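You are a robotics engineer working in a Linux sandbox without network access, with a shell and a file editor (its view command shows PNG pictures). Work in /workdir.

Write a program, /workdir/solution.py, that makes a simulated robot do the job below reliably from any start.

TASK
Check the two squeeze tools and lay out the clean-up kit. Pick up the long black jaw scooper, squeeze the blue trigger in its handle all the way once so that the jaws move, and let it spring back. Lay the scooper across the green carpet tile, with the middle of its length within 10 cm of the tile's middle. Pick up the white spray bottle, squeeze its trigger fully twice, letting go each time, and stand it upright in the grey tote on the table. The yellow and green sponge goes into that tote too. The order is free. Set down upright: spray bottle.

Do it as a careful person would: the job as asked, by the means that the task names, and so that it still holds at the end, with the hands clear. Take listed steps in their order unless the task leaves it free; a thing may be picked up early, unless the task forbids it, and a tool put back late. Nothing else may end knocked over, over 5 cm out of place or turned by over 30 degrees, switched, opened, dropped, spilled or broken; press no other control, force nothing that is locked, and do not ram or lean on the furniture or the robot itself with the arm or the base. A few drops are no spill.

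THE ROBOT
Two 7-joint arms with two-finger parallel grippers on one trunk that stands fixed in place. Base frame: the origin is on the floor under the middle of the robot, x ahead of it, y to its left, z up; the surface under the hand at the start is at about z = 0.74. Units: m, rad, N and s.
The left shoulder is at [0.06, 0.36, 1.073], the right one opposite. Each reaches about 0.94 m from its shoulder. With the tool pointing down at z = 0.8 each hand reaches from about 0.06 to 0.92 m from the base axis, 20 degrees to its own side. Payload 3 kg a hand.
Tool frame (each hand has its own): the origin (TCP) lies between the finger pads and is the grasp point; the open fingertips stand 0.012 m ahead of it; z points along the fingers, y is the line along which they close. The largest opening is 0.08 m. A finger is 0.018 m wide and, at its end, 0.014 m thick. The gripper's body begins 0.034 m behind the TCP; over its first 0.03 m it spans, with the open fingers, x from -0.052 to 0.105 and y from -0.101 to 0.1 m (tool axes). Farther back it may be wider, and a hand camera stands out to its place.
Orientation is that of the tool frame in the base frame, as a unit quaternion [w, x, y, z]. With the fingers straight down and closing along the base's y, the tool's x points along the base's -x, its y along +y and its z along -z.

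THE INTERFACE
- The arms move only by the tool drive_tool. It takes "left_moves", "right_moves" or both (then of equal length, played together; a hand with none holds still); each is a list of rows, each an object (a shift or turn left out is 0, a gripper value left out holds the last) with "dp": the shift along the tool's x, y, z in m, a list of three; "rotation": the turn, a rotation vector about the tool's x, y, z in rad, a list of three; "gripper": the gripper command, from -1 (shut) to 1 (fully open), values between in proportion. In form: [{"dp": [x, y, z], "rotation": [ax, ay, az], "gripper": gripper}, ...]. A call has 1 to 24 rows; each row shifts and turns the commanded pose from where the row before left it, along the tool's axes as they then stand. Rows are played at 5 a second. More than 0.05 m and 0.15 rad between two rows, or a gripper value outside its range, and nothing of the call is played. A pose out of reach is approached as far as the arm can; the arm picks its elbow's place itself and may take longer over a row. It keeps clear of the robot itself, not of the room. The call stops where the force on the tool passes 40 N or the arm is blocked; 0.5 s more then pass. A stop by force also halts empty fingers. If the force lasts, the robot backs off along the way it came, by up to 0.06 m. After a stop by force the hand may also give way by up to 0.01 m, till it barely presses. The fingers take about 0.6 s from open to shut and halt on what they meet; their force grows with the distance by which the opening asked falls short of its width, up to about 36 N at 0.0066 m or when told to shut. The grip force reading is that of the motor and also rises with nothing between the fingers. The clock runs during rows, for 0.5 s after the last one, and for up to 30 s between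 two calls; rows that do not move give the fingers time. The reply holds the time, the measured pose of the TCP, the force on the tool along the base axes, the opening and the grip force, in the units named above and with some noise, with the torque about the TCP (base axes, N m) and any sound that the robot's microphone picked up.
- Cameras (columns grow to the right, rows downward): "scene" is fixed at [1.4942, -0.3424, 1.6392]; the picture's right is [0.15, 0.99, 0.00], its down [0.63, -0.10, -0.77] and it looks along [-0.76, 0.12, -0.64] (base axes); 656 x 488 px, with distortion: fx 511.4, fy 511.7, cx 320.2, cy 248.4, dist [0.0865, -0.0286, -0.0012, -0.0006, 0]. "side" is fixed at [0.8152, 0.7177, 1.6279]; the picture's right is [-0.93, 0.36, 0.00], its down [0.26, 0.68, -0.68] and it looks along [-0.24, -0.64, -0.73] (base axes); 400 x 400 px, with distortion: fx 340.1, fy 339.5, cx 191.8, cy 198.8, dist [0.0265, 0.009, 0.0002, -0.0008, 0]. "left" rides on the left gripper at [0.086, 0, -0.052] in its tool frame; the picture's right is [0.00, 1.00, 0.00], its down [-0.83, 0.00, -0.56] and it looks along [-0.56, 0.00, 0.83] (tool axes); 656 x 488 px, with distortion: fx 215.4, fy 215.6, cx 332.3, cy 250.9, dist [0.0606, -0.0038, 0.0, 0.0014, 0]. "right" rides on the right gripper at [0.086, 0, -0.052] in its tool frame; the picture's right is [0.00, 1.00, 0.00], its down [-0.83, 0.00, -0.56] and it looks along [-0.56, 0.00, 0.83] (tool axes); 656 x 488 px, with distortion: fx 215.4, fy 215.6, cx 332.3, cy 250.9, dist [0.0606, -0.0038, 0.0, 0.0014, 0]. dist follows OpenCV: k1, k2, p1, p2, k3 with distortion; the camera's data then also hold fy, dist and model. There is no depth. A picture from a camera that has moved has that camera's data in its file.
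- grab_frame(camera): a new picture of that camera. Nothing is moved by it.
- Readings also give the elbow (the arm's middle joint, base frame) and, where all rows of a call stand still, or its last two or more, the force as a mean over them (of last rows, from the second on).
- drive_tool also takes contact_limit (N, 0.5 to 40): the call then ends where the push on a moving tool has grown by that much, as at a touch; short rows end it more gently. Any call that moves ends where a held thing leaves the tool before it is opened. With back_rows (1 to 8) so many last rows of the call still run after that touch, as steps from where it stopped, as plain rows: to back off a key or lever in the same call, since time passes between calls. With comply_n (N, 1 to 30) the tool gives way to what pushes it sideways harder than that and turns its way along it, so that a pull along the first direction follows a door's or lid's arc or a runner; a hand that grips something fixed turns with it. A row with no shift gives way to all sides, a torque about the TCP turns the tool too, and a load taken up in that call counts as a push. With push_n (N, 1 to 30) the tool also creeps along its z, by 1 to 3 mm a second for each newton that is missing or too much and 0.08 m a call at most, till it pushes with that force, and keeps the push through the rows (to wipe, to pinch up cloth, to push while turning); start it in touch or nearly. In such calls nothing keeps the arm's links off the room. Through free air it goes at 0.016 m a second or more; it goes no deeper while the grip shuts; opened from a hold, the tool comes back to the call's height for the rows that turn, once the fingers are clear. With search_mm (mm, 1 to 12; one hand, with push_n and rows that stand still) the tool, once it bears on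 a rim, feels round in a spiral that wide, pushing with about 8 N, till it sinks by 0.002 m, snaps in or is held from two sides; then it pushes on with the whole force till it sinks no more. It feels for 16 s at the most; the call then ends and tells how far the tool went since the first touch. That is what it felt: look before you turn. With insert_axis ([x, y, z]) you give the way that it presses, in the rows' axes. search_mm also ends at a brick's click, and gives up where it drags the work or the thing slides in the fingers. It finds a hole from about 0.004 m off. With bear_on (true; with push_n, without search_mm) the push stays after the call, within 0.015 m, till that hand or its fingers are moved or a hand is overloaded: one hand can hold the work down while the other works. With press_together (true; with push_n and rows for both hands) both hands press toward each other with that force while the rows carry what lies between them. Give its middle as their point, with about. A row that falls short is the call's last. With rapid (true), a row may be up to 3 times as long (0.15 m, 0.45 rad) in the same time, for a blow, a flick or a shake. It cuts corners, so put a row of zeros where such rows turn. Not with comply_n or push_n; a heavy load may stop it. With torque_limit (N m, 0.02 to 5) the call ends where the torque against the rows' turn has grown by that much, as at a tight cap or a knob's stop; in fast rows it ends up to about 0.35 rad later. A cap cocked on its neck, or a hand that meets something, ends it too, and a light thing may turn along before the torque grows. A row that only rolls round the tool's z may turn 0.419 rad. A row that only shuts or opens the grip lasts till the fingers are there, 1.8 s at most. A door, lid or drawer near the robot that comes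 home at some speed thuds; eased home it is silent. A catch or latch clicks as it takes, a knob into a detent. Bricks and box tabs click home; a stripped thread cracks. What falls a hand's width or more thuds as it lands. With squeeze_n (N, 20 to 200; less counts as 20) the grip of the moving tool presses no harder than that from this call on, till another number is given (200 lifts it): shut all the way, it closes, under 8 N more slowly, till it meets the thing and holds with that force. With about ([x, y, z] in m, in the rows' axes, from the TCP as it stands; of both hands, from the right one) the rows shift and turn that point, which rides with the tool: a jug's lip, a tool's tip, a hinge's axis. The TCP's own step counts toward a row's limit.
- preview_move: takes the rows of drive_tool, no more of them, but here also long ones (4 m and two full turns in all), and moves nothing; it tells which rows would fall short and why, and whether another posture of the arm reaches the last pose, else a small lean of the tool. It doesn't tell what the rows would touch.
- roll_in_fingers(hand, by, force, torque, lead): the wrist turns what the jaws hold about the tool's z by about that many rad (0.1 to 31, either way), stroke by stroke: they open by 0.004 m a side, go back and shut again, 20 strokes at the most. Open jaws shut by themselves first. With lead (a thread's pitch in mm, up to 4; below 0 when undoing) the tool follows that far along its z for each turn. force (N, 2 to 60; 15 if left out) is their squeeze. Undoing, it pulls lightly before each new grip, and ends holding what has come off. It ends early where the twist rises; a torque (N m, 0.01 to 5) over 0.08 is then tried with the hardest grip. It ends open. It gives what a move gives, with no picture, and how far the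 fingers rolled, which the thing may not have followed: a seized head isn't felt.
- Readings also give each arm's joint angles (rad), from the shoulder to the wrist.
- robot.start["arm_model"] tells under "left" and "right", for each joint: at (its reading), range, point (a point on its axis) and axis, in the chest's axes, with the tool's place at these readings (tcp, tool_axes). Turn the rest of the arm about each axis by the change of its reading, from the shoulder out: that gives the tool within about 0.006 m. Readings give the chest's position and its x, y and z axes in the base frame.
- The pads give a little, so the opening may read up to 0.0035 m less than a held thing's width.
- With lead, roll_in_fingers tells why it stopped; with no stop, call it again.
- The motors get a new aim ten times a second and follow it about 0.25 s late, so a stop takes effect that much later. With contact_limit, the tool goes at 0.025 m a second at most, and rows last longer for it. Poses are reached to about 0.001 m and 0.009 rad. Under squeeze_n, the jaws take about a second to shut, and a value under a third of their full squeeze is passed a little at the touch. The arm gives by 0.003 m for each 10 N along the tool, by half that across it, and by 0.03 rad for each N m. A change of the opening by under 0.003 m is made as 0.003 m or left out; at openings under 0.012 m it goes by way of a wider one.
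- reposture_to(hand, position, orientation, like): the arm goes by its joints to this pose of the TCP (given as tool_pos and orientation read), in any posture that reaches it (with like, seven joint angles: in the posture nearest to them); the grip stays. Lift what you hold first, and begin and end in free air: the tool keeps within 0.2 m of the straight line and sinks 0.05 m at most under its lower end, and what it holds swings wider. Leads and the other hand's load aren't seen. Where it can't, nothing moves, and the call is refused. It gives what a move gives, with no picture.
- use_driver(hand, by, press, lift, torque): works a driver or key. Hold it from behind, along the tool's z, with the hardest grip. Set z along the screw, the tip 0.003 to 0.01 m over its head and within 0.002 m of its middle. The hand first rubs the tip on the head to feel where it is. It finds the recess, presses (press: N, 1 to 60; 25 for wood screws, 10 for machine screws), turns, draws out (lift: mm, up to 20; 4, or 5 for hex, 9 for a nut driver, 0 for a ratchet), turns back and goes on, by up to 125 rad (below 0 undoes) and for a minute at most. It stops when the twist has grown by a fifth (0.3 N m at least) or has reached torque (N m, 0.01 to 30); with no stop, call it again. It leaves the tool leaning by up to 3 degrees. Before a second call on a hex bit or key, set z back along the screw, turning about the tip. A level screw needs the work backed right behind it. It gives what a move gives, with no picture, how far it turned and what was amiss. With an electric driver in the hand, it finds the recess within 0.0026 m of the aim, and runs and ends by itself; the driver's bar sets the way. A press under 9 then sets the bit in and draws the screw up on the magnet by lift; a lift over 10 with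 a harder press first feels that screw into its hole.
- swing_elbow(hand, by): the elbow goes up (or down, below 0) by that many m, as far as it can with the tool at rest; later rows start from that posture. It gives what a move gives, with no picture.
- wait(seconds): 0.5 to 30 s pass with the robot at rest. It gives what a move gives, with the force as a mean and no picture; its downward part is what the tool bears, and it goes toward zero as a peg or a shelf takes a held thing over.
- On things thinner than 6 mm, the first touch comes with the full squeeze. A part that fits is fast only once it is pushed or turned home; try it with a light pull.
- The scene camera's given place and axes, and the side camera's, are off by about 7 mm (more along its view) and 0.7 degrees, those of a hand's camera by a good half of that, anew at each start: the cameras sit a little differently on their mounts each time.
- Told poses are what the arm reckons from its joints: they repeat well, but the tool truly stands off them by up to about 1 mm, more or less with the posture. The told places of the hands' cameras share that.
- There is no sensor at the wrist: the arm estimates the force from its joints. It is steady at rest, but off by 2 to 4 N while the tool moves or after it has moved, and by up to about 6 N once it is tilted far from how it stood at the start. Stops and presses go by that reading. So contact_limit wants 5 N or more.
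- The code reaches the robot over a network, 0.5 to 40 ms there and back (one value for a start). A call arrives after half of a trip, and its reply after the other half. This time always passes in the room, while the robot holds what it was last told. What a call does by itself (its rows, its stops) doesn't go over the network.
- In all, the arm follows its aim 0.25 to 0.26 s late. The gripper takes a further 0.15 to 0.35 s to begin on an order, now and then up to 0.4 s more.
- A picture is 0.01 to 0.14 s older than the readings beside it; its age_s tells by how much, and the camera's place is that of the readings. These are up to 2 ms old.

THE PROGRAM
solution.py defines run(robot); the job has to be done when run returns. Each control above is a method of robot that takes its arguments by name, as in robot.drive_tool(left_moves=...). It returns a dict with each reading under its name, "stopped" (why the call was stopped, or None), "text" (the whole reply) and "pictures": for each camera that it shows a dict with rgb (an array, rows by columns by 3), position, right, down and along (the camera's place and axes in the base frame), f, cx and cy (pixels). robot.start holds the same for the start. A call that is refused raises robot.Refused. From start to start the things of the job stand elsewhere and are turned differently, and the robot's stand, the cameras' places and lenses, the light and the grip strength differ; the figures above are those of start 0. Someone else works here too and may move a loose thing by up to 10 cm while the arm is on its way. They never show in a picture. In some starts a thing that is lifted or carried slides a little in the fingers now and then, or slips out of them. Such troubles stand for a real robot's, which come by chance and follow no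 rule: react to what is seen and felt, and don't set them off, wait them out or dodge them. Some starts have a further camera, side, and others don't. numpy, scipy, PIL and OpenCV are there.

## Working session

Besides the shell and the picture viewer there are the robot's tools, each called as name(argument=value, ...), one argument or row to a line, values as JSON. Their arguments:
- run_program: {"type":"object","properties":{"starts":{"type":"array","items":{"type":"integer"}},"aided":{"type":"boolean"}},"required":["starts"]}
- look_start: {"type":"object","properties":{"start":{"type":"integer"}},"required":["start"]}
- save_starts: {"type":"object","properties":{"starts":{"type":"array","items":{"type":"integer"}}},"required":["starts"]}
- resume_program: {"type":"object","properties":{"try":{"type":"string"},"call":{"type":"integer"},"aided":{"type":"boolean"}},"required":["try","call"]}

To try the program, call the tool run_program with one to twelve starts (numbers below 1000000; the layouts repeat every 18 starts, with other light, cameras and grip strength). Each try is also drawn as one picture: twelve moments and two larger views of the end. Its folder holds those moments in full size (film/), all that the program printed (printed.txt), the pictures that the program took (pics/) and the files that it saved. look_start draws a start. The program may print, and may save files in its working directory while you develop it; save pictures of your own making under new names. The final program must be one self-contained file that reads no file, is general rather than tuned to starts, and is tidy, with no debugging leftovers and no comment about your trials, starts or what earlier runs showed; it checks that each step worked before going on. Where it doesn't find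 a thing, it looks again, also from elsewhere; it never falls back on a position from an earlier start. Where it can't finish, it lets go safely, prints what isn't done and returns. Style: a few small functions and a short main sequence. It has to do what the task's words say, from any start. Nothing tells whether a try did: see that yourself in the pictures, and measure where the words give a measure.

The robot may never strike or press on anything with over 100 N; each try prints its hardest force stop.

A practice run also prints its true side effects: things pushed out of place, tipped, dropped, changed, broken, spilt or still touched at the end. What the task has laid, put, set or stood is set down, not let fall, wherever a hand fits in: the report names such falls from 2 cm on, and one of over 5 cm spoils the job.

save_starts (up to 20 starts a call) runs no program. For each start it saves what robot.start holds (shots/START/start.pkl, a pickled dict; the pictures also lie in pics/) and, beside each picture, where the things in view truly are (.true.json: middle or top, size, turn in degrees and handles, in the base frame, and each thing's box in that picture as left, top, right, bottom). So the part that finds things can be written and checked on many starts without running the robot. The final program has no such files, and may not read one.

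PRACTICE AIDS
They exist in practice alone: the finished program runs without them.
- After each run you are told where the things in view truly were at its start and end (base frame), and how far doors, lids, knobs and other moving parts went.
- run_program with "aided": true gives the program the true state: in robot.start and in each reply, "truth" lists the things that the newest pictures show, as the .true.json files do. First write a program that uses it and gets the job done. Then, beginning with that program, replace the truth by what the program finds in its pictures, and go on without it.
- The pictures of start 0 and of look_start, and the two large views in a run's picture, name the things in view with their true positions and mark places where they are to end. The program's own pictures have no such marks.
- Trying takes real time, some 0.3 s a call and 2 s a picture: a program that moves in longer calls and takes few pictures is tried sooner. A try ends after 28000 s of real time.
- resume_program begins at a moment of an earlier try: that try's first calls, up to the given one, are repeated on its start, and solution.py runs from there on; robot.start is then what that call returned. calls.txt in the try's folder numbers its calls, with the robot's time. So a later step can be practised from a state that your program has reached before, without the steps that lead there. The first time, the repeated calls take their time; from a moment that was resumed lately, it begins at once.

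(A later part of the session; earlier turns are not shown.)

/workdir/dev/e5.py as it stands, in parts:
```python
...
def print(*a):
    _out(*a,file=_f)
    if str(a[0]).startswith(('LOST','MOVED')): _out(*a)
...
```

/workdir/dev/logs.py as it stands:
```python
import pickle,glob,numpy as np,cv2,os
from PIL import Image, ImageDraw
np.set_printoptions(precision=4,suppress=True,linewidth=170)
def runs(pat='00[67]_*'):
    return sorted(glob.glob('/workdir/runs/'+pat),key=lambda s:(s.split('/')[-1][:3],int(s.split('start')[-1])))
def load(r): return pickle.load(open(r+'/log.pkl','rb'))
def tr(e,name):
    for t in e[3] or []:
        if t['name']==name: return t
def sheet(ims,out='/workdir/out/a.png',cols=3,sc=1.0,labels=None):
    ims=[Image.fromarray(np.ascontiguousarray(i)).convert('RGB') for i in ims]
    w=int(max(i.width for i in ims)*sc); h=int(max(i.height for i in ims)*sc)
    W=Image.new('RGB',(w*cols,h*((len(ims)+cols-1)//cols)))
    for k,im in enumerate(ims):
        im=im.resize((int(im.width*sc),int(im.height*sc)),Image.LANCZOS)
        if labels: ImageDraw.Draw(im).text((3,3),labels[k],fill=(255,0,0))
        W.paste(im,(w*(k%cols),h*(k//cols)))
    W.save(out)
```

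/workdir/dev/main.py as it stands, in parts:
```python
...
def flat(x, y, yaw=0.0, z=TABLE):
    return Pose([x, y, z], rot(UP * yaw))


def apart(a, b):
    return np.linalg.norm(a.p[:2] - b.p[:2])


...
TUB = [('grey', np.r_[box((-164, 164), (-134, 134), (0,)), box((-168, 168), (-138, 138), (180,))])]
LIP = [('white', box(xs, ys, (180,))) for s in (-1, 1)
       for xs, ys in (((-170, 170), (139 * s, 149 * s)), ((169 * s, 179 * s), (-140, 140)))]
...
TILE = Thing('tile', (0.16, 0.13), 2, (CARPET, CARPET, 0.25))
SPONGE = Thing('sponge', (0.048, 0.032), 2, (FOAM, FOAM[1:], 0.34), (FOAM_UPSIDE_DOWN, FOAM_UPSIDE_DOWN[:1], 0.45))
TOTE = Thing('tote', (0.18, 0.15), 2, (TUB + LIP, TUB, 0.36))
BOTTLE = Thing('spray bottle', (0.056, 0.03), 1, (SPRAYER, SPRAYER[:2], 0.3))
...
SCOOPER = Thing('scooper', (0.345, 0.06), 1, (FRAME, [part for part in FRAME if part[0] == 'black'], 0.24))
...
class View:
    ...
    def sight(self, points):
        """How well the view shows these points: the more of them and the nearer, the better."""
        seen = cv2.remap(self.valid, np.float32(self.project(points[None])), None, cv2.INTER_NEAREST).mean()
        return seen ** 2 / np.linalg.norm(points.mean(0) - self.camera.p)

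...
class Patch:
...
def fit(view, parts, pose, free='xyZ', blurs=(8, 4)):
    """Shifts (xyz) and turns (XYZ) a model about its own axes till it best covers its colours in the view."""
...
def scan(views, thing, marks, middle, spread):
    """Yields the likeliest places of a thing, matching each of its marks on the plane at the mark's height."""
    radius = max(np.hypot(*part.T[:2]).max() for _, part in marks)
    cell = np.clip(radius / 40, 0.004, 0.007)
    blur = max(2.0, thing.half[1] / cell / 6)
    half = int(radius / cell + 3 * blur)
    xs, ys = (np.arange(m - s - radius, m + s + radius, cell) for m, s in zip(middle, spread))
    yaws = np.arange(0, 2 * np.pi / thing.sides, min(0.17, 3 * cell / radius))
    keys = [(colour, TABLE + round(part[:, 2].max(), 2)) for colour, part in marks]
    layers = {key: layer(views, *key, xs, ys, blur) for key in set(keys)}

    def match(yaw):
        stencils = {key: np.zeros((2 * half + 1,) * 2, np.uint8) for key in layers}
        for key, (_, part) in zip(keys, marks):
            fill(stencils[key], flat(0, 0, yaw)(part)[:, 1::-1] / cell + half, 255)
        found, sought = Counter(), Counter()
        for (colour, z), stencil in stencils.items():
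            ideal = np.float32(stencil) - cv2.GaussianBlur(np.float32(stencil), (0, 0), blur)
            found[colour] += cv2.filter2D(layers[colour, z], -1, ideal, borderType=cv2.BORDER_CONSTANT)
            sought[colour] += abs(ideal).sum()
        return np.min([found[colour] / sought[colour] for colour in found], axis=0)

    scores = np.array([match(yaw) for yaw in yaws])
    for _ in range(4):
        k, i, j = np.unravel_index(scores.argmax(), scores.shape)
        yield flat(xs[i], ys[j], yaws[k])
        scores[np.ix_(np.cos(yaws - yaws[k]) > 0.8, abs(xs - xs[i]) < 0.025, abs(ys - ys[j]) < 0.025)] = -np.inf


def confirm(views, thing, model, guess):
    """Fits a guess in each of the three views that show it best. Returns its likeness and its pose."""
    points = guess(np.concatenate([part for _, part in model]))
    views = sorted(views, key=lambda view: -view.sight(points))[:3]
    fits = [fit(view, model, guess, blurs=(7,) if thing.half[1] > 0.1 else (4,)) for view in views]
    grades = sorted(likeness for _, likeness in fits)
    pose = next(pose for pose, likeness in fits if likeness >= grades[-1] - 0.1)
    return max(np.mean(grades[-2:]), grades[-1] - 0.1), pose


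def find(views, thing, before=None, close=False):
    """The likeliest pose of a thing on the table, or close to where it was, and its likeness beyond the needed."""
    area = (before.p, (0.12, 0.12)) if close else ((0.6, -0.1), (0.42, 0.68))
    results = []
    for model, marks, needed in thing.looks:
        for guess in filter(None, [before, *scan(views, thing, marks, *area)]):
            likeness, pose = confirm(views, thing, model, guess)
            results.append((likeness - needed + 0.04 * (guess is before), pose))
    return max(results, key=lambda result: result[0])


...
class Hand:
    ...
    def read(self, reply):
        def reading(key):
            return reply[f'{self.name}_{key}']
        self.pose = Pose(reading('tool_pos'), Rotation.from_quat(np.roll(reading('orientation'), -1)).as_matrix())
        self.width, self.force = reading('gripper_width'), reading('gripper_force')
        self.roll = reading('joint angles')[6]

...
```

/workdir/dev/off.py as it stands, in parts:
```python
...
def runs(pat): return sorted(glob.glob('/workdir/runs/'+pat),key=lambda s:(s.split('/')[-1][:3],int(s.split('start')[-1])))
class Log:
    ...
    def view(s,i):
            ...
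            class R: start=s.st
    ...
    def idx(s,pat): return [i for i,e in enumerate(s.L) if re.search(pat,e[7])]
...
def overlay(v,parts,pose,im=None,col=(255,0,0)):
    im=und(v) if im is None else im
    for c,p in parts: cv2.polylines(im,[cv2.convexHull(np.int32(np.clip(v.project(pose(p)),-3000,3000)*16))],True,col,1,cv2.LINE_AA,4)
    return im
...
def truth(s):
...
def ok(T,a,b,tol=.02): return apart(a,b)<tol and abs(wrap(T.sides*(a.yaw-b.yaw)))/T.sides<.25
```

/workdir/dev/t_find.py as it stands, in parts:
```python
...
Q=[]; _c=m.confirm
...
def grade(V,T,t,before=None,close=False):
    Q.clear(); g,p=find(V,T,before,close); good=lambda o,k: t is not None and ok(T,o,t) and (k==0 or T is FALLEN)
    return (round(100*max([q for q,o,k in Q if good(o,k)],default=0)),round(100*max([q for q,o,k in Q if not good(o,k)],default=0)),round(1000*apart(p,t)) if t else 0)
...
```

```bash
cd /workdir && sed -n 480,900p dev/main.py
```

```text
        view = View(picture, None, 0.0)
        pads = fit(view, PADS, self.pose, 'xyz', (8, 3))[0]
        self.white, self.camera_error = view.white, (self.pose.inverse() * pads).p

    def look_from(self, eye, target):
        """Takes a picture with the camera at eye, aimed at a point (x, y) of the table."""
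        dx, dy = np.subtract(target, eye[:2])
        attitude = downward(np.arctan2(dy, dx), 0.594 - np.arctan2(np.hypot(dx, dy), eye[2] - TABLE))
        self.travel(Pose(eye, attitude) * Pose([-0.086, 0, 0.052]))
        return self.look()


# ---------------------------------------------------------------- the work place

class Bench:
    """Both hands, where each thing was last seen, how often it has been squeezed, and whether it was set down."""

    def __init__(self, robot):
        self.left, self.right = Hand(robot, 'left'), Hand(robot, 'right')
        self.seen, self.squeezes, self.laid = {}, Counter(), set()
        self.shifts = itertools.cycle([0.0, 0.05, -0.05])
        self.surveyed = False

    def __getitem__(self, thing):
        require(thing in self.seen, f'the {thing.name} is not to be seen')
        return self.seen[thing]

    def obstacle(self, thing):
        """Where a thing is to be kept clear of; far off, if it is not on the table."""
        return self.seen.get(thing, flat(9, 9))

    def survey(self):
        """Looks over the table with both hands, from other places each time, and notes what it finds."""
        shift, views = next(self.shifts), []
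        self.withdraw()
        for hand, sights in ((self.right, ((0.48, -0.3, 0.5, -0.3), (0.58, -0.1, 0.78, 0.04), (0.42, -0.55, 0.6, -0.55))),
                             (self.left, ((0.6, 0.13, 0.98, 0.13), (0.42, 0.0, 0.53, 0.0), (0.42, 0.42, 0.53, 0.42)))):
            views += [hand.look_from([x + shift / 2, y + shift, 1.3], [u + shift / 2, v + shift]) for x, y, u, v in sights]
            hand.withdraw()
        found = {thing: find(views, thing, self.seen.get(thing)) for thing in (TOTE, TILE, SCOOPER, SPONGE, BOTTLE, FALLEN)}
        self.seen.update({thing: pose for thing, (margin, pose) in found.items() if margin > 0})
        self.seen.pop(BOTTLE if found[FALLEN][0] > max(found[BOTTLE][0], 0) else FALLEN, None)
        self.surveyed = True

    def relocate(self, view, thing):
        """Finds a thing again close to where it was, and tells whether it has stayed there."""
        before = self[thing]
        margin, now = find([view], thing, self.seen.pop(thing), close=True)
        require(margin > 0, f'the {thing.name} is not where it seemed to be')
        self.seen[thing] = now
        return apart(now, before) < 0.02 and abs(wrap(thing.sides * (now.yaw - before.yaw))) < 0.3

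    def approach(self, hand, thing, viewpoint):
        """Brings a hand over a thing, till the thing is seen from there where it was expected."""
        for _ in range(3):
            hand.travel(viewpoint(self[thing]))
            if self.relocate(hand.look(), thing):
                return self[thing]
        raise Trouble(f'the {thing.name} does not stay in place')

    def take(self, hand, thing, grasp, width, expected):
        self.seen.pop(thing)
        self.laid.discard(thing)
        hand.take(grasp, width, expected, thing)

    def withdraw(self):
        for hand in sorted((self.left, self.right), key=lambda h: bool(h.way_back)):
            hand.withdraw()


def outline(thing, pose):
    return pose(box(np.linspace(-1, 1, 9) * thing.half[0], np.linspace(-1, 1, 3) * thing.half[1], (0,)) * 1000)


def gaps(points, thing, pose):
    """How far points lie outside a thing's outline, seen from above; below 0 inside it."""
    q = abs(pose.inverse()(points)[:, :2]) - thing.half


def arm_gap(hand, pose, thing, where):
    """How far an arm stays from the standing bottle or from the tote's walls."""
    centres, radii = hand.balls(pose)
    across = gaps(centres, thing, where)
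    across, top = (abs(across + 0.009) - 0.009, RIM) if thing is TOTE else (across, BOTTLE_TOP)
    return (np.hypot(np.maximum(across, 0), np.maximum(centres[:, 2] - top, 0)) - radii).min()


def in_tote(bench, thing):
    return gaps(bench.obstacle(thing).p[None], TOTE, bench[TOTE])[0] < -0.02


def put_in_tote(bench, goal, press):
    """Sets the left hand's load down in the tote, unless the tote is seen to have been moved."""
    margin, tote = find([bench.left.look()], TOTE, bench[TOTE], close=True)
    require(margin < 0 or apart(tote, bench[TOTE]) < 0.015, 'the tote has been moved')
    bench.left.set_down(goal, press=press)


def squeeze(hand, stages):
    """Closes the fingers on a trigger and opens them again. Returns the narrowest opening reached.

    A stage is an opening with a shift of the hand along y, which keeps the finger behind the trigger at rest.
    """
    start = hand.pose
    for width, shift in stages:
        hand.grip(width, shift - (start.inverse() * hand.pose).p[1])
    hand.grip(0.0)
    narrowest = hand.width
    hand.grip(0.08)
    hand.move(start, 0.005)
    return narrowest


# ---------------------------------------------------------------- the spray bottle

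def head_grasp(hand, bottle):
    grasps = [bottle * Pose(UP * HEAD_HEIGHT, downward(yaw)) for yaw in (0, np.pi)]
    return max(grasps, key=lambda grasp: min(hand.roll_left(grasp), hand.roll_left(Pose([0.42, -0.2, 1], grasp.R))))


def low_way_gap(bench, bottle, goal):
    shifts = np.linspace(0.1, 1, 12)[:, None] * (goal.p - bottle.p)
    return gaps((outline(BOTTLE, bottle) + shifts[:, None]).reshape(-1, 3), TOTE, bench[TOTE]).min()


def free_spot(bench, room_for):
    """A level place for the bottle, nozzle ahead, within reach of both hands and out of the sponge's way."""
    def merit(spot):
        base = outline(BOTTLE, spot)
        tile, scooper, tote = (gaps(base, thing, bench.obstacle(thing)) for thing in (TILE, SCOOPER, TOTE))
        room = [max(tile.min(), -tile.max() - 0.005) + 0.015, scooper.min(), tote.min() - 0.03, room_for(spot),
                bench.left.reach_left(spot * Pose(UP * 0.46, downward())), apart(spot, bench.obstacle(SPONGE)) - 0.22]
        return np.minimum(np.subtract(room, 0.03), 0).sum() - 0.03 * apart(spot, flat(0.42, -0.15))
    return max((flat(x, y, np.pi) for x in (0.39, 0.42, 0.45) for y in np.arange(-0.34, -0.09, 0.02)), key=merit)


def neck_grasp(bench, fallen):
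    """From above, with the head toward the camera or away from it, and leaning clear of the tote's walls."""
    def pose(yaw, pitch, lean):
        return fallen * Pose(UP * 0.029, rot(X * lean) @ downward(yaw, pitch))

    def merit(choice):
        hand, grasp = bench.left, pose(*choice)
        room = [arm_gap(hand, grasp, TOTE, bench[TOTE]), hand.reach_left(grasp), hand.roll_left(grasp) / 10]
        return min(*room, 0.02) + 0.001 * choice[0] - 0.01 * abs(choice[1]) - 0.02 * abs(choice[2])
    return pose(*max(itertools.product((np.pi, 0), (0,), (0, -0.2, 0.2)), key=merit))


def raise_bottle(bench):
    """Stands a fallen bottle up again. Held by the neck, it tips till its head bears on the gripper."""
    hand = bench.left
    for height in (0.33, 0.16):
        fallen = bench.approach(hand, FALLEN, lambda f: (neck_grasp(bench, f) + UP * height) * Pose(R=rot(Y * 0.3)))
    grasp = neck_grasp(bench, fallen)
    require(arm_gap(hand, grasp, TOTE, bench[TOTE]) > 0, 'the hand cannot get at the fallen bottle')
    toward = np.sign(grasp.R[:, 0] @ fallen.R[:, 0])

    def over(spot, height, turn):
        heading = hand.bearing(spot) + 0.3 + np.pi * (toward > 0)
        return Pose([*spot.p[:2], height], downward(heading, toward * turn))
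    turn = 1.35 if toward > 0 else 1.15
    spot = free_spot(bench, lambda s: arm_gap(hand, over(s, TABLE + NECK_HEIGHT, turn), TOTE, bench[TOTE]))
    hand.grip(0.048)
    bench.take(hand, FALLEN, grasp, 0.0, 0.027)
    hand.carry(grasp.at_height(1.06), 0.02)
    hand.carry(over(spot, 1.06, 0))
    hand.carry(over(spot, 1.06, turn))
    hand.set_down(over(spot, TABLE + NECK_HEIGHT, turn), opening=0.048)
    hand.move(hand.pose * Pose([0, 0, -0.09]), 0.02)
    bench.survey()


def fetch_bottle(bench):
    """Takes the bottle by its head and brings it over a free spot. Returns that, and the hand's pose on the bottle."""
    hand = bench.left
    bottle = bench.approach(hand, BOTTLE, lambda b: head_grasp(hand, b) * Pose([0, 0, -0.115], rot(Y * 0.35)))
    spot = free_spot(bench, lambda s: low_way_gap(bench, bottle, s) + 0.015)
    grasp = head_grasp(hand, bottle)
    lift = UP * (0.045 if low_way_gap(bench, bottle, spot) > 0.005 else RIM - TABLE + 0.035)
    hold = bottle.inverse() * grasp
    bench.take(hand, BOTTLE, grasp, 0.0, 0.024)
    hand.carry(grasp + lift, 0.015)
    hand.carry(Pose((spot * hold).p, grasp.R) + lift)
    hand.carry(spot * hold + UP * 0.045)
    hand.way_back = [spot * hold, hand.pose]
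    return spot, hold


def inspect_bottle(bench, expected):
    """Looks at the held bottle with the right hand, and checks that it still hangs well in the left one."""
    bench.right.move(trigger_grasp(expected) * Pose([0, 0, -0.12]))
    bottle, likeness = fit(bench.right.look(), SPRAYER + SHOULDER, expected, 'xzY', (14, 4))
    require(likeness > 0.15, 'the bottle is not to be seen in the hand')
    require(abs(bottle.p[2] - expected.p[2]) < 0.009 and bottle.R[2, 2] > np.cos(0.07), 'the bottle slid in the fingers')
    return bottle


def trigger_grasp(bottle):
    return bottle * Pose(COLLAR - X * 0.032, frame(-Y, X))


def check_bottle(bench, expected):
    """Squeezes the held bottle's trigger with the right hand till it has gone all the way twice."""
    hand = bench.right
    beside = Pose(trigger_grasp(expected).p + [0, -0.22, 0.08], frame([0, 1, -1], -X))
    hand.travel(beside)
    bottle = inspect_bottle(bench, expected)
    while bench.squeezes[BOTTLE] < 2:
        hand.move(trigger_grasp(bottle), 0.015)
        narrowest = squeeze(hand, ((0.064, 0.0), (0.060, 0.003), (0.0, 0.0055)))
        require(0.047 < narrowest < 0.055, "the bottle's trigger did not go all the way")
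        bench.squeezes[BOTTLE] += 1
        bottle = inspect_bottle(bench, expected)
    hand.move(beside)
    hand.travel(hand.home)


def bottle_place(bench, hold):
    """Where the bottle stands clear of the tote's walls and the sponge, and the hand's pose high over that place."""
    hand, tote = bench.left, bench[TOTE]

    def over(place, lean):
        axis = np.cross(UP, unit((hand.shoulder - place.p) * [1, 1, 0]))
        return Pose([*place.p[:2], RIM + 0.03 + 0.05 * lean], rot(axis * lean) @ place.R) * hold

    def merit(choice):
        place, lean = choice
        base = outline(BOTTLE, place)
        room = [-gaps(base, TOTE, tote).max() - 0.018, gaps(base, SPONGE, bench.obstacle(SPONGE)).min(),
                hand.reach_left(over(place, lean)) + 0.015, hand.roll_left(place * hold) / 10]
        turn = abs(wrap(place.yaw - np.pi))
        return min(*room, 0.028) - 0.02 * lean - 0.002 * turn - 0.02 * apart(place, hand.pose)
    places = (tote * flat(x, y, yaw, TOTE_FLOOR - TABLE) for x in np.linspace(-0.112, 0.112, 11)
              for y in np.linspace(-0.096, 0.096, 13) for yaw in np.arange(4) * np.pi / 2)
    place, lean = max(itertools.product(places, (0, 0.08, 0.16)), key=merit)
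    return place, over(place, lean)


def do_bottle(bench):
    hand = bench.left
    if FALLEN in bench.seen:
        raise_bottle(bench)
    _, hold = fetch_bottle(bench)
    check_bottle(bench, hand.pose * hold.inverse())
    place, over = bottle_place(bench, hold)
    hand.carry(hand.pose.at_height(over.p[2]), 0.035)
    hand.carry(over, 0.03)
    put_in_tote(bench, place * hold, press=0.012)
    bench.seen[BOTTLE] = place.at_height(TABLE)
    bench.laid.add(BOTTLE)
    bench.approach(hand, BOTTLE, lambda _: place * hold * Pose([0, 0, -0.115], rot(Y * 0.2)))


def bottle_done(bench):
    return bench.squeezes[BOTTLE] == 2 and BOTTLE in bench.laid and in_tote(bench, BOTTLE)


# ---------------------------------------------------------------- the sponge

def sponge_grasp(bench, sponge):
    hand = bench.left

    def merit(choice):
        grasp = sponge * Pose(UP * 0.024, downward(*choice))
        room = [arm_gap(hand, grasp, TOTE, bench[TOTE]), hand.reach_left(grasp), hand.roll_left(grasp) / 20]
        return min(*room, 0.03) - 0.03 * abs(choice[1]) + 0.001 * hand.roll_left(grasp)
    return sponge * Pose(UP * 0.024, downward(*max(itertools.product((0, np.pi), (0, -0.15, 0.15)), key=merit)))


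def sponge_release(bench):
    """The hand's pose for setting the sponge down near the tote's middle, as clear of the walls as can be."""
    hand, tote = bench.left, bench[TOTE]

    def pose(x, y, yaw, pitch):
        return tote * Pose([x, y, TOTE_FLOOR - TABLE + 0.026 + 0.04 * abs(pitch)], downward(yaw, pitch))

    def merit(choice):
        release = pose(*choice)
        room = [arm_gap(hand, release, TOTE, tote), hand.reach_left(release) + 0.01, hand.roll_left(release) / 20]
        return min(room) - 0.03 * abs(choice[3]) - 0.1 * np.hypot(*choice[:2])
    shifts = np.linspace(-0.04, 0.04, 9)
    return pose(*max(itertools.product(shifts, shifts, np.arange(4) * np.pi / 2, (0, -0.1, -0.2)), key=merit))


def bottle_gap(bench, *poses):
    return min(arm_gap(bench.left, pose, BOTTLE, bench.obstacle(BOTTLE)) for pose in poses)


def do_sponge(bench):
    hand, release = bench.left, sponge_release(bench)
    if bottle_gap(bench, sponge_grasp(bench, bench[SPONGE]), release) < 0.05:
        spot, hold = fetch_bottle(bench)
        hand.set_down(spot * hold)
        bench.seen[BOTTLE] = spot
    sponge = bench.approach(hand, SPONGE, lambda s: sponge_grasp(bench, s).at_height(1.06) * Pose(R=rot(Y * 0.25)))
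    grasp = sponge_grasp(bench, sponge)
    require(bottle_gap(bench, grasp) > 0.02, "the bottle is in the sponge's way")
    bench.take(hand, SPONGE, grasp, 0.048, 0.048)
    hand.carry(grasp.at_height(1.07), 0.035)
    hand.carry(release.at_height(1.07), 0.035)
    put_in_tote(bench, release, press=0.0)
    bench.seen[SPONGE] = flat(*release.p[:2], release.yaw)
    bench.approach(hand, SPONGE, lambda _: release.at_height(1.06) * Pose(R=rot(Y * 0.25)))


def sponge_done(bench):
    return in_tote(bench, SPONGE)


# ---------------------------------------------------------------- the scooper

def crossbar_grasp(scooper):
    return scooper * SCOOPER_AT_REST * CROSSBAR


def hook(along, height, tilt):
    """The left hand's pose in the scooper's frame, given the tip of the finger that goes behind the trigger."""
    return Pose([along, 0, height], rot(Y * -tilt) @ frame(-UP, X)) * Pose([0, 0.04, -0.012])


def squeeze_spot(bench):
    """Where the scooper is held in the air, so that the left hand gets at its handle clear of tote and bottle."""
    def merit(spot):
        pose = spot * SCOOPER_AT_REST * hook(-0.06, -0.012, 0)
        room = [arm_gap(bench.left, pose, thing, bench.obstacle(thing)) for thing in (TOTE, BOTTLE)]
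        room += [bench.left.reach_left(pose), gaps(outline(SCOOPER, spot), TOTE, bench[TOTE]).min()]
        return min(*room, 0.05) - 0.05 * apart(spot, bench[TILE])
    return max((flat(x, y, np.pi / 2, TABLE + 0.11) for x in (0.41, 0.45, 0.49) for y in np.arange(-0.56, -0.4, 0.02)),
               key=merit)


def find_handle(bench):
    """Measures the held scooper's handle with the left hand, first from above and then from close by."""
    expected = handle = bench.right.pose * CROSSBAR.inverse()
    for height, go in ((0.2, bench.left.travel), (0.09, bench.left.move)):
        go(handle * Pose([-0.05, -0.03, height], frame(-UP, X) @ rot(Y * 0.25)))
        handle, likeness = fit(bench.left.look(), HANDLE, handle, 'xyzYZ', (10, 3))
        require(likeness > 0.18 and np.linalg.norm(handle.p - expected.p) < 0.03, 'the scooper slid in the fingers')
    return handle


def check_scooper(bench):
    """The handle is wider than the fingers open, so one finger hooks the trigger and draws it in a little first."""
    hand, handle = bench.left, find_handle(bench)
    way = [handle * hook(*stage) for stage in ((-0.078, 0.03, 0.3), (-0.078, -0.005, 0.3), (-0.06, -0.006, 0.3))]
    for pose, step in zip(way, (0.03, 0.01, 0.005)):
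        hand.move(pose, step)
    hand.move(handle * hook(-0.061, -0.012, 0), 0.005)
    narrowest = squeeze(hand, ((0.072, 0.0), (0.066, 0.002), (0.06, 0.005), (0.0, 0.009)))
    bench.squeezes[SCOOPER] += 0.044 < narrowest < 0.052
    for pose in (way[2], handle * hook(-0.076, -0.002, 0.3), way[0]):
        hand.move(pose, 0.006)
    require(bench.squeezes[SCOOPER], "the scooper's trigger did not go all the way")


def scooper_place(bench, tile):
    """Over the tile's middle and clear of the tote, turned if need be to keep the jaws off the table's edges."""
    def merit(place):
        jaws, grip = place([[-0.34, 0, 0], [0.33, 0, 0]])
        room = gaps(outline(SCOOPER, place), TOTE, bench[TOTE]).min()
        outward = max(-0.83 - jaws[1], 0) + max(0.41 - jaws[0], 0) + 0.1 * max(0.34 - grip[0], 0)
        return 4 * min(room, 0.04) - 2 * outward - 0.5 * apart(place, tile) - 0.06 * abs(place.yaw - np.pi / 2)
    return max((flat(*tile.p[:2], np.pi / 2 + turn) * flat(along, across, z=0) for along in np.linspace(-0.024, 0.024, 5)
                for across in (-0.025, 0, 0.025) for turn in np.linspace(-0.5, 1.0, 16)), key=merit)


def do_scooper(bench):
    hand, spot = bench.right, squeeze_spot(bench)
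    origin = bench.approach(hand, SCOOPER, lambda s: crossbar_grasp(s) * Pose([0, 0, -0.22], rot(Y * 0.3)))
    hand.grip(0.04)
    bench.take(hand, SCOOPER, crossbar_grasp(origin), 0.0, 0.01)
    hand.carry(hand.pose + UP * 0.11, 0.015)
    if not bench.squeezes[SCOOPER]:
        hand.carry(crossbar_grasp(spot))
        check_scooper(bench)
    bench.relocate(bench.left.look_from([0.47, -0.03, 1.25], bench[TILE].p[:2]), TILE)
    place = scooper_place(bench, bench[TILE])
    hand.carry(crossbar_grasp(place) + UP * 0.08)
    hand.set_down(crossbar_grasp(place), opening=0.04)
    bench.seen[SCOOPER] = place
    bench.laid.add(SCOOPER)
    bench.survey()


def scooper_done(bench):
    return bench.squeezes[SCOOPER] and SCOOPER in bench.laid and apart(bench[SCOOPER], bench[TILE]) < 0.05


# ---------------------------------------------------------------- the job

STEPS = (('the sponge lies in the tote', do_sponge, sponge_done),
         ('the spray bottle has been squeezed twice and stands in the tote', do_bottle, bottle_done),
         ('the scooper has been squeezed once and lies across the tile', do_scooper, scooper_done))


def attempt(bench, step, done):
    """Does a step till its result is seen; after trouble it frees the hands, looks anew and begins the step again."""
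    for tries_left in range(TRIES, -1, -1):
        try:
            if not bench.surveyed:
                bench.survey()
            if done(bench):
                return True
            if tries_left:
                step(bench)
        except Trouble as trouble:
            print(f'Trouble: {trouble}')
            bench.surveyed = False
    return False


def run(robot):
    bench = Bench(robot)
    for _, step, done in STEPS:
        attempt(bench, step, done)
    results = [(aim, attempt(bench, step, done)) for aim, step, done in STEPS]
    bench.withdraw()
    for aim, reached in results:
        print('Done:' if reached else 'NOT DONE:', aim)
```

```bash
cd /workdir && cat dev/harness.py dev/mk.sh dev/off.py dev/t_find.py dev/lg.sh; sed -n 1,80p dev/e6.py
```

```text
# ---- development logging
import pickle as _pk, time as _tm, traceback as _tb, sys as _sys
np.set_printoptions(precision=3, suppress=True, linewidth=200)
_log = open('log.txt', 'w'); _L = []; _T = [0.0]
def _say(*a): print('%6.1f' % _T[0], *a, file=_log, flush=True)
def _who(): return '>'.join(f.name for f in _tb.extract_stack()[:-2] if f.name not in ('run', '<module>', 'attempt', 'drive', '_run', 'wrapped') and 'solution' in f.filename)[-48:]
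class _Robot:
    def __init__(s, r): s.r = r; s.start = r.start; s.Refused = r.Refused; s.last = r.start; s.n = 0
    def __getattr__(s, k):
        def wrapped(**kw):
            rep = getattr(s.r, k)(**kw); s.n += 1
            if k == 'grab_frame':
                h = kw['camera']; _L.append((s.n, h, rep['pictures'][h], rep.get('truth'), s.last.get(h + '_tool_pos'), s.last.get(h + '_orientation'), s.last.get(h + '_gripper_width'), _who()))
                _say('#%d' % s.n, 'pic', len(_L) - 1, h, _who())
            elif 'left_tool_pos' in rep:
                s.last = rep; _T[0] = rep['time_s']; h = 'right' if 'right_moves' in kw or kw.get('hand') == 'right' else 'left'
                _say('#%d' % s.n, h[0], _who(), np.array(rep[h + '_tool_pos']), 'w%.4f' % rep[h + '_gripper_width'], 'g%.0f' % rep[h + '_gripper_force'], 'F', np.round(rep[h + '_wrist_force']).astype(int), 'q', np.round(rep[h + '_joint angles'], 1), ('!! ' + rep['stopped'].split('): ')[-1][:48]) if rep['stopped'] else '', rep.get('heard') or '')
            return rep
        return wrapped
_fit = fit
def fit(view, parts, pose, free='xyZ', blurs=(8, 4)):
    p, q = _fit(view, parts, pose, free, blurs)
    if free != 'xyZ': _say('   fit', free, 'd', (pose.inverse() * p).p * 1000, 'rot', np.degrees(Rotation.from_matrix(pose.R.T @ p.R).as_rotvec()).round(1), 'q%.2f' % q)
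    return p, q
_Q = []; _find = find; _confirm = confirm
def confirm(*a):
    r = _confirm(*a); _Q.append(r); return r
def find(views, thing, before=None, close=False):
    _Q.clear(); g, p = _find(views, thing, before, close)
    same = lambda o: apart(o, p) < .02 and abs(wrap(thing.sides * (o.yaw - p.yaw))) < .4
    _say('   find', thing.name, p.p[:2], round(float(np.degrees(p.yaw))), 'moved %.3f' % apart(p, before) if before else '', 'margin %.2f' % g, 'q %.2f other %.2f' % (max(q for q, o in _Q if same(o)), max([q for q, o in _Q if not same(o)], default=0)))
    return g, p
_require = require
def require(c, complaint):
    if not c: _say('TROUBLE', complaint)
    _require(c, complaint)
_run = run
def run(robot):
    try: _run(_Robot(robot))
    finally:
        _say('END cpu', _tm.process_time()); _pk.dump(_L, open('log.pkl', 'wb'))
#!/bin/sh
cd /workdir; if [ "$1" = final ]; then cp dev/main.py solution.py; else cat dev/main.py dev/harness.py > solution.py; fi; python -m py_compile solution.py; rm -rf __pycache__
"""offline helpers for harness logs"""
import sys; sys.path.insert(0,'/workdir/dev')
import main as m, pickle, glob, re, numpy as np, cv2
from main import *
from logs import sheet
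from scipy.spatial.transform import Rotation
np.set_printoptions(precision=3,suppress=True,linewidth=200)
def runs(pat): return sorted(glob.glob('/workdir/runs/'+pat),key=lambda s:(s.split('/')[-1][:3],int(s.split('start')[-1])))
class Log:
    def __init__(s,name):
        s.path=name if '/' in name else '/workdir/runs/'+name; s.L=pickle.load(open(s.path+'/log.pkl','rb')); s.start=int(s.path.split('start')[-1])
        s.st=pickle.load(open(f'/workdir/shots/{s.start%18}/start.pkl','rb')); s.hands={}; s.cache={}
    def view(s,i):
        if i in s.cache: return s.cache[i]
        n,cam,pic,truth,pos,q,w,who=s.L[i]
        if cam not in s.hands:
            class R: start=s.st
            s.hands[cam]=Hand(R,cam); j=[k for k,e in enumerate(s.L) if e[1]==cam][0]
            if j!=i: s.view(j)
        h=s.hands[cam]; h.pose=Pose(pos,Rotation.from_quat(np.roll(q,-1)).as_matrix()); h.width=w
        class RR:
            def grab_frame(_,camera): return {'pictures':{camera:pic}}
        h.robot=RR(); v=h.look(); v.pic=pic; v.tool=h.pose; s.cache[i]=v; return v
    def idx(s,pat): return [i for i,e in enumerate(s.L) if re.search(pat,e[7])]
def und(v): return cv2.undistort(np.ascontiguousarray(v.pic['rgb']),v.K,np.array(v.pic['dist']))
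def overlay(v,parts,pose,im=None,col=(255,0,0)):
    im=und(v) if im is None else im
    for c,p in parts: cv2.polylines(im,[cv2.convexHull(np.int32(np.clip(v.project(pose(p)),-3000,3000)*16))],True,col,1,cv2.LINE_AA,4)
    return im
import json
def truth(s):
    th={}
    for f in glob.glob(f'/workdir/shots/{s%18}/pics/*.true.json'):
        for t in json.load(open(f))['things']: th[t['name']]=t
    o={}
    for T,n in((TOTE,'grey tote'),(TILE,'carpet tile'),(BOTTLE,'spray bottle')): o[T]=flat(*th[n]['centre'][:2],np.radians(th[n]['yaw']))
    o[SCOOPER]=flat(th['jaw scooper']['centre'][0]+.001,th['jaw scooper']['centre'][1]-.04,np.radians(92))
    c=np.array(th['sponge']['corners']); d=sorted([c[1]-c[0],c[2]-c[1]],key=np.linalg.norm)[1]; o[SPONGE]=flat(*th['sponge']['centre'][:2],np.arctan2(d[1],d[0]))
    return o
def ok(T,a,b,tol=.02): return apart(a,b)<tol and abs(wrap(T.sides*(a.yaw-b.yaw)))/T.sides<.25
from off import *
import time
ALL=(TOTE,TILE,SCOOPER,SPONGE,BOTTLE,FALLEN)
Q=[]; _c=m.confirm
def conf(views,thing,model,guess):
    r=_c(views,thing,model,guess); Q.append((*r,[l[0] is model for l in thing.looks].index(True))); return r
m.confirm=conf
def grade(V,T,t,before=None,close=False):
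    Q.clear(); g,p=find(V,T,before,close); good=lambda o,k: t is not None and ok(T,o,t) and (k==0 or T is FALLEN)
    return (round(100*max([q for q,o,k in Q if good(o,k)],default=0)),round(100*max([q for q,o,k in Q if not good(o,k)],default=0)),round(1000*apart(p,t)) if t else 0)
def job(x):
    r,ids=x; a=Log(r); t=truth(a.start); V=[a.view(i) for i in ids]; t0=time.process_time()
    return [grade(V,T,t.get(T)) for T in ALL],time.process_time()-t0
if __name__=='__main__':
    from multiprocessing import Pool
    J=[(r,(0,4,3,9,10,11)) for r in runs('010*')]+[(r,(0,1,2,3)) for r in runs('00[89]*')]
    cv2.setNumThreads(1); R=Pool(2).map(job,J); print(R[0][1])
    for k,T in enumerate(ALL):
        print(T.name)
        for j,n in enumerate(('true ','false','err  ')): print('  ',n,*['%2d'%r[0][k][j] for r in R])
#!/bin/sh
# lg.sh run before after : context round TROUBLE lines
sed -E -e 's/ q \[[-0-9. ]*\]  ?(!!|$| )/ \1/' -e 's/ +/ /g' -e 's/travel>move/tv/' -e 's/the force on the tool //' runs/$1/log.txt | grep -B${2:-6} -A${3:-3} -E "${4:-TROUBLE}" | cut -c1-150

def aim(hand, eye, ahead=0.0, roll=0.0):
    return Pose(eye, downward(roll, 0.594 - ahead)) * Pose([-0.086, 0, 0.052])
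def run(robot):
    b = Bench(robot); L, R = b.left, b.right
    L.travel(L.home)
    for h, views in ((R, [([.48,-.3,1.3],0,0),([.48,-.3,1.3],.594,0),([.48,-.3,1.3],.594,1.57),([.58,-.1,1.3],.4,.6),([.42,-.55,1.3],.3,0),([.62,-.33,1.28],.5,1.2)]),
                     (L, [([.48,.22,1.3],0,0),([.48,.22,1.3],.594,0),([.48,.22,1.3],.594,-1.57),([.6,.13,1.3],.594,0),([.42,.0,1.3],.2,0),([.42,.42,1.3],.2,0)])):
        for v in views:
            h.travel(aim(h, *v)); h.look()
        h.travel(h.home)
```

```bash
cd /workdir/dev && cat > t_20.py <<'E'
from t_find import *
a=Log('010_start20'); t=truth(20); V=[a.view(i) for i in (0,4,3,9,10,11)]
print(grade(V,TOTE,t[TOTE]))
for q,o,k in Q:
    pts=o(np.concatenate([p for _,p in TOTE.looks[0][0]]))
    print(round(q,2),o.p,np.degrees(o.yaw),[round(v.sight(pts),2) for v in V],[round(fit(v,TOTE.looks[0][0],o,blurs=(7,))[1],2) for v in V])
q,o,k=max(Q,key=lambda r:r[0])
ims=[overlay(v,TUB+LIP,o) for v in V]
cv2.imwrite('/workdir/out/a.png',np.vstack([np.hstack(ims[:3]),np.hstack(ims[3:])])[...,::-1])
E
python t_20.py
```

```text
(51, 62, 840)
0.51 [0.849 0.116 0.74 ] 7.847103675850499 [np.float64(0.0), np.float64(0.12), np.float64(1.84), np.float64(2.06), np.float64(0.23), np.float64(0.17)] [np.float32(0.6), np.float32(0.44), np.float32(0.5), np.float32(0.51), np.float32(0.5), np.float32(0.43)]
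0.5 [0.849 0.116 0.74 ] 7.683811013861532 [np.float64(0.0), np.float64(0.12), np.float64(1.84), np.float64(2.06), np.float64(0.23), np.float64(0.17)] [np.float32(0.59), np.float32(0.44), np.float32(0.51), np.float32(0.51), np.float32(0.5), np.float32(0.43)]
0.24 [0.813 0.111 0.74 ] 8.91515644964763 [np.float64(0.0), np.float64(0.13), np.float64(1.91), np.float64(2.14), np.float64(0.24), np.float64(0.17)] [np.float32(0.09), np.float32(0.43), np.float32(0.51), np.float32(0.26), np.float32(0.2), np.float32(0.21)]
0.62 [0.025 0.282 0.74 ] 89.58408624525765 [np.float64(0.1), np.float64(0.0), np.float64(0.0), np.float64(0.0), np.float64(0.13), np.float64(0.42)] [np.float32(0.23), np.float32(0.0), np.float32(0.79), np.float32(0.0), np.float32(0.07), np.float32(0.09)]
```

View /workdir/out/a.png

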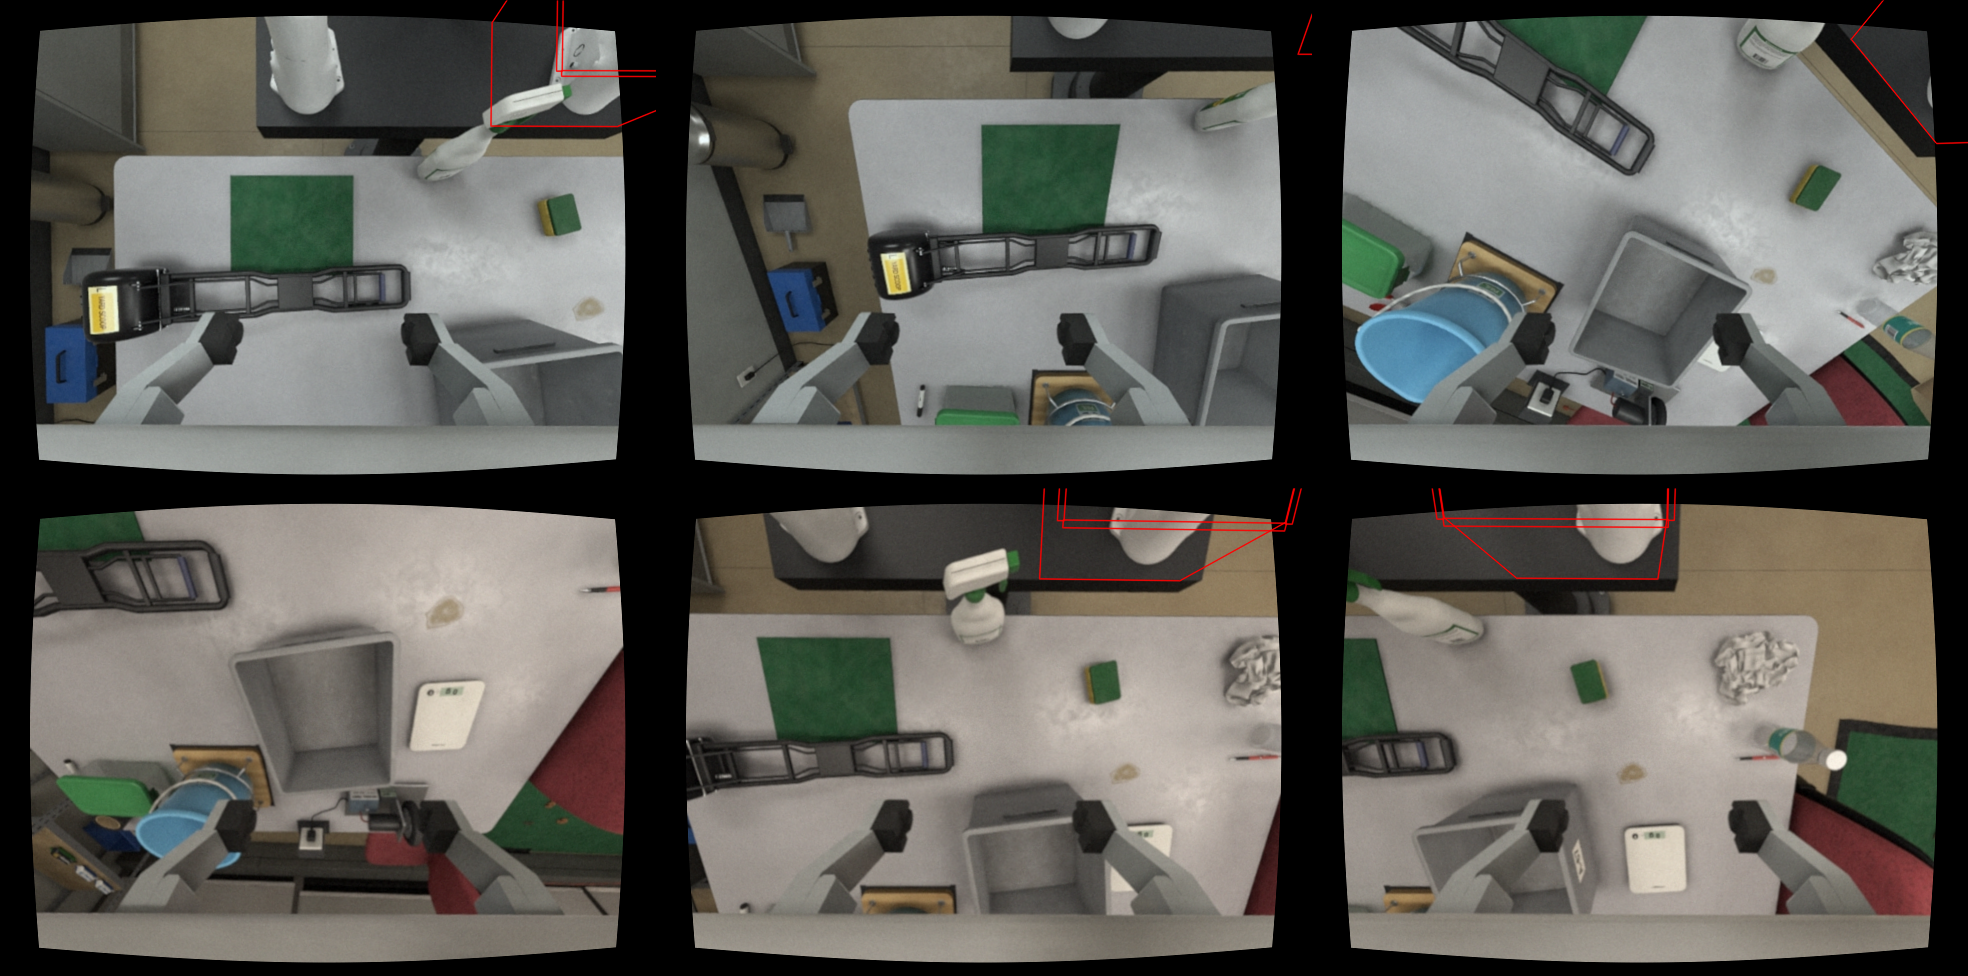

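```bash
cd /workdir/dev && python - <<'E'
s=open('main.py').read()
s=s.replace("""    scores = np.array([match(yaw) for yaw in yaws])
""","""    scores = np.array([match(yaw) for yaw in yaws])
    scores[:, (abs(xs - middle[0]) > spread[0])[:, None] | (abs(ys - middle[1]) > spread[1])] = -np.inf
""")
s=s.replace("""    views = sorted(views, key=lambda view: -view.sight(points))[:3]
    fits = [fit(view, model, guess, blurs=(7,) if thing.half[1] > 0.1 else (4,)) for view in views]
""","""    views = sorted(views, key=lambda view: -view.sight(points))[:3]
    fits = [fit(view, model, guess, blurs=(7,) if thing.half[1] > 0.1 else (4,))
            for view in views if view.sight(points) >= 0.3 * views[0].sight(points)]
""")
s=s.replace("((0.6, -0.1), (0.42, 0.68))","((0.64, -0.1), (0.42, 0.68))")
open('main.py','w').write(s)
E
time python t_find.py
```

```text
6.169309747000001
tote
   true  49 45 49 46 44 49 49 51 51 47 53 46  0  0 52 48 49  0 49 47 53 50 48 50
   false 24 29 27 20 28 22 15 24 23 20 18 30 21 33 22 26 15 32 20 24 31 21 28 19
   err    2  1  1  4  3  3  5  1  4  1  2  6 619 30  2  1  1 42  3  3  2  3  0  3
tile
   true  62 55 55 59 62 56 64 52 64 61 64 53 49 58 52 55 55 49 60 54 57 61 60 48
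   false 35 36 35 35 34 36 36 34 32 34 34 33 33 33 33 34 33 34 33 33 34 32 34 33
   err    6  4  2  2  3  5  4  4  3  1  4  9  2  6  1  6  4  4  4  3  3  7  3  6
scooper
   true  46 51 47 48 48 45 49 43 52 47 51 45 44 45 45 50 47 49 48 49 51 50 50 48
   false 14 15 15 14 17 15 16 14 16 16 19 14 13 15 14 14 15 14 18 15 15 17 15 14
   err    2  5  4  1  3  2  8  5  3  0  2  2  6  4  2  5  5  3  4  6  5  7  4  5
sponge
   true  53 54 42 47 55 54 55 50 43 52 45 56 49 51 53 50 49 50 56 45 43 50 53 36
   false 25 23 25 23 26 28 14 30 20 27 15 21 28 22 21 31 32 26 21 21 25 20 27 19
   err    2  2  2  4  4  8  5  2  2  2  3  6  3 13  1  3  1  6  1  3  3  3  2  4
spray bottle
   true  51 46 36 47 48 53 35 62 45 55 41 46 61 57 37 56 40 58 46 52 43 56 42 60
   false 28 20 28 30 18 26 20 27 19 20 27 19 17 22 32 18 19 23 17 28 21 22 28 21
   err    3  1  4  4  4  5  6  1  4  3  2  7  3  4  5  1  1  5  3  2  5  5  1  5
fallen bottle
   true   0  0  0  0  0  0  0  0  0  0  0  0  0  0  0  0  0  0  0  0  0  0  0  0
   false 17 18 16 14 17 18 20 16 17 14 22 15 13 15 14 16 19 16 18 16 16 14 16 15
   err    0  0  0  0  0  0  0  0  0  0  0  0  0  0  0  0  0  0  0  0  0  0  0  0
real	1m15.672s
user	2m28.918s
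sys	0m0.548s
```

```bash
cd /workdir/dev && python - <<'E'
from off import *
a=Log('009_start7')
for i,e in enumerate(a.L): print(i,e[1],e[7],np.array(e[4]),e[6])
E
grep -c . ../runs/009_start7/log.txt; cat t_find2.py | head -40
```

```text
0 right survey>look_from>look [ 0.5  -0.15  1.26] 0.08
1 right survey>look_from>look [ 0.5   -0.45   1.259] 0.08
2 left survey>look_from>look [0.5   0.12  1.259] 0.08
3 left survey>look_from>look [0.5   0.379 1.258] 0.08
4 left do_sponge>fetch_bottle>approach>look [ 0.373 -0.     1.109] 0.08
5 left do_sponge>approach>look [0.326 0.144 1.061] 0.08
6 right do_sponge>recheck_tote>glance>look_from>look [ 0.62  -0.419  1.22 ] 0.08
7 left do_sponge>approach>look [0.815 0.172 1.075] 0.08
8 left do_bottle>fetch_bottle>approach>look [ 0.42  -0.159  1.108] 0.08
9 right survey>look_from>look [ 0.59  -0.149  1.26 ] 0.08
10 right survey>look_from>look [ 0.59  -0.451  1.259] 0.08
11 left survey>look_from>look [0.587 0.119 1.26 ] 0.08
12 left survey>look_from>look [0.592 0.38  1.258] 0.08
13 left do_bottle>fetch_bottle>approach>look [ 0.423 -0.161  1.105] 0.08
14 right do_bottle>check_bottle>inspect_bottle>look [ 0.436 -0.28   0.999] 0.08
15 right do_bottle>check_bottle>inspect_bottle>look [ 0.436 -0.28   0.998] 0.08
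16 right do_bottle>check_bottle>inspect_bottle>look [ 0.435 -0.28   0.998] 0.08
17 right do_bottle>recheck_tote>glance>look_from>look [ 0.619 -0.421  1.219] 0.08
18 left do_bottle>approach>look [0.715 0.138 1.113] 0.08
19 right do_scooper>approach>look [ 0.589 -0.471  1.01 ] 0.08
20 left do_scooper>check_scooper>find_handle>look [ 0.438 -0.098  1.065] 0.08
21 left do_scooper>check_scooper>find_handle>look [ 0.436 -0.109  0.958] 0.08
22 left do_scooper>glance>look_from>look [ 0.47 -0.08  1.17] 0.08
23 right do_scooper>look_from>look [ 0.401 -0.381  1.24 ] 0.08
24 right do_scooper>look_from>look [ 0.55  -0.381  1.239] 0.08
188
from off import *
D=pickle.load(open('/workdir/out/cands.pkl','rb'))
for T in (TOTE,TILE,SCOOPER,SPONGE,BOTTLE):
    rk,tq,fq,te=[],[],[],[]
    for r,c in D:
        t=truth(int(r.split('start')[-1]))[T.name]; good=[k for k,(g,F) in enumerate(c[T.name]) if ok(T,max(F,key=lambda f:f[1])[0],t)]
        sc=lambda F: np.mean(sorted(f[1] for f in F)[-2:])
        rk.append(good[0] if good else -1); tq.append(max([sc(c[T.name][k][1]) for k in good],default=0)); fq.append(max([sc(F) for k,(g,F) in enumerate(c[T.name]) if k not in good],default=0))
        te.append(round(1000*apart(c[T.name][good[0]][1][0][0],t)) if good else -1)
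    print(T.name,'rank',*rk); print('  true ',*(np.array(tq)*100).round().astype(int)); print('  false',*(np.array(fq)*100).round().astype(int)); print('  err  ',*te)
```

```bash
cd /workdir/dev && cat > t_single.py <<'E'
from t_find import *
def job(r):
    a=Log(r); t=truth(a.start); out=[]
    def add(tag,i,T,ref=None):
        v=a.view(i)
        if ref is None:
            ref=t[T]
        g,p=find([v],T,ref+np.array([.004,-.003,0]),close=True); 
        same=lambda o: ok(T,o,p)
        out.append((tag,i,round(100*max(q for q,o,k in Q if same(o))),round(100*max([q for q,o,k in Q if not same(o)],default=0)),round(1000*apart(p,ref)))); Q.clear()
    Q.clear()
    b=a.idx('fetch_bottle>approach'); add('bottle first',b[0],BOTTLE)
    def under(i,T,back):
        v=a.view(i); c=v.tool([0,0,back]); return flat(c[0],c[1],0)
    add('bottle last',b[-1],BOTTLE,under(b[-1],BOTTLE,.115))
    i=a.idx('^do_bottle>approach')[-1]; add('bottle tote',i,BOTTLE,under(i,BOTTLE,.115))
    s=a.idx('^do_sponge>approach'); add('sponge',s[0],SPONGE); add('sponge tote',s[-1],SPONGE,under(s[-1],SPONGE,.3))
    add('tote after sponge',s[-1],TOTE)
    add('scooper',a.idx('^do_scooper>approach')[0],SCOOPER)
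    add('tile',a.idx('do_scooper>glance')[0],TILE)
    return out
if __name__=='__main__':
    from multiprocessing import Pool
    cv2.setNumThreads(1); R=Pool(2).map(job,runs('00[89]*'))
    for k in range(len(R[0])):
        print(R[0][k][0])
        for j,n in((2,'best '),(3,'other'),(4,'moved')): print('  ',n,*['%3d'%r[k][j] for r in R])
E
time python t_single.py
```

```text
bottle first
   best   44  47  45  51  45  50  49  48  48  48  45  57  31  43
   other   9  30  27  14  24   9  14  15  19  26  15  11  12  14
   moved   2   1   2   3   4   3   2   5   1   3   5   2   4   5
bottle last
   best   50  45  45  51  44  50  47  50  52  49  49  58  28  43
   other  18  13  27  14  11  15  22  17  17  26  16  19  12  12
   moved  42  34  44  42  40  39  38  40  40  39  36  39  40  40
bottle tote
   best   53  50  51  43  54  53  46  52  47  52  51  48  44  52
   other  18  22  12  15  13  26  18  14  15  12  19  15  15  11
   moved  24  23  33  15  24  26  26  30  23  21  27  25  26  24
sponge
   best   44  48  36  38  48  36  43  51  46  46  46  40  40  54
   other  21  10  10  16  24  15  11  25  22  23  22  11  17  27
   moved   2   2   1   3   2   1   1   2   1   1   2   1   1   2
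sponge tote
   best   44  58  54  37  58  55  43  58  48  42  60  62  57  50
   other  20  30  30  17  29  27  19  29  21  19  30  31  29  25
   moved  72  21  48  75  22  47  78  10  48  73  23  33  25  44
tote after sponge
   best   45  31  33  45  34  48  47  36  33  33  25  30  42  41
   other  11  23  25  10  17   0  12  20  22  25  23  22  33  19
   moved   0   1   2   4   2   1   1   3   2   1   3   5   2   3
scooper
   best   34  40  35  28  39  39  45  30  37  36  46  42  48  43
   other  12  12  11  14  10  12  12  14  14  13  15  15  13  12
   moved   4   2   3   3   1   4   3   3   4   3   2   4   3   3
tile
   best   47  56  47  49  50  53  52  48  53  48  57  44  42  50
   other  26  30  28  28  30  31  27  30  28  29   0  30  28  32
   moved   4 111   5  91   2   3  64   7   2   7   4   4   3   6
real	0m22.454s
user	0m38.599s
sys	0m0.437s
```

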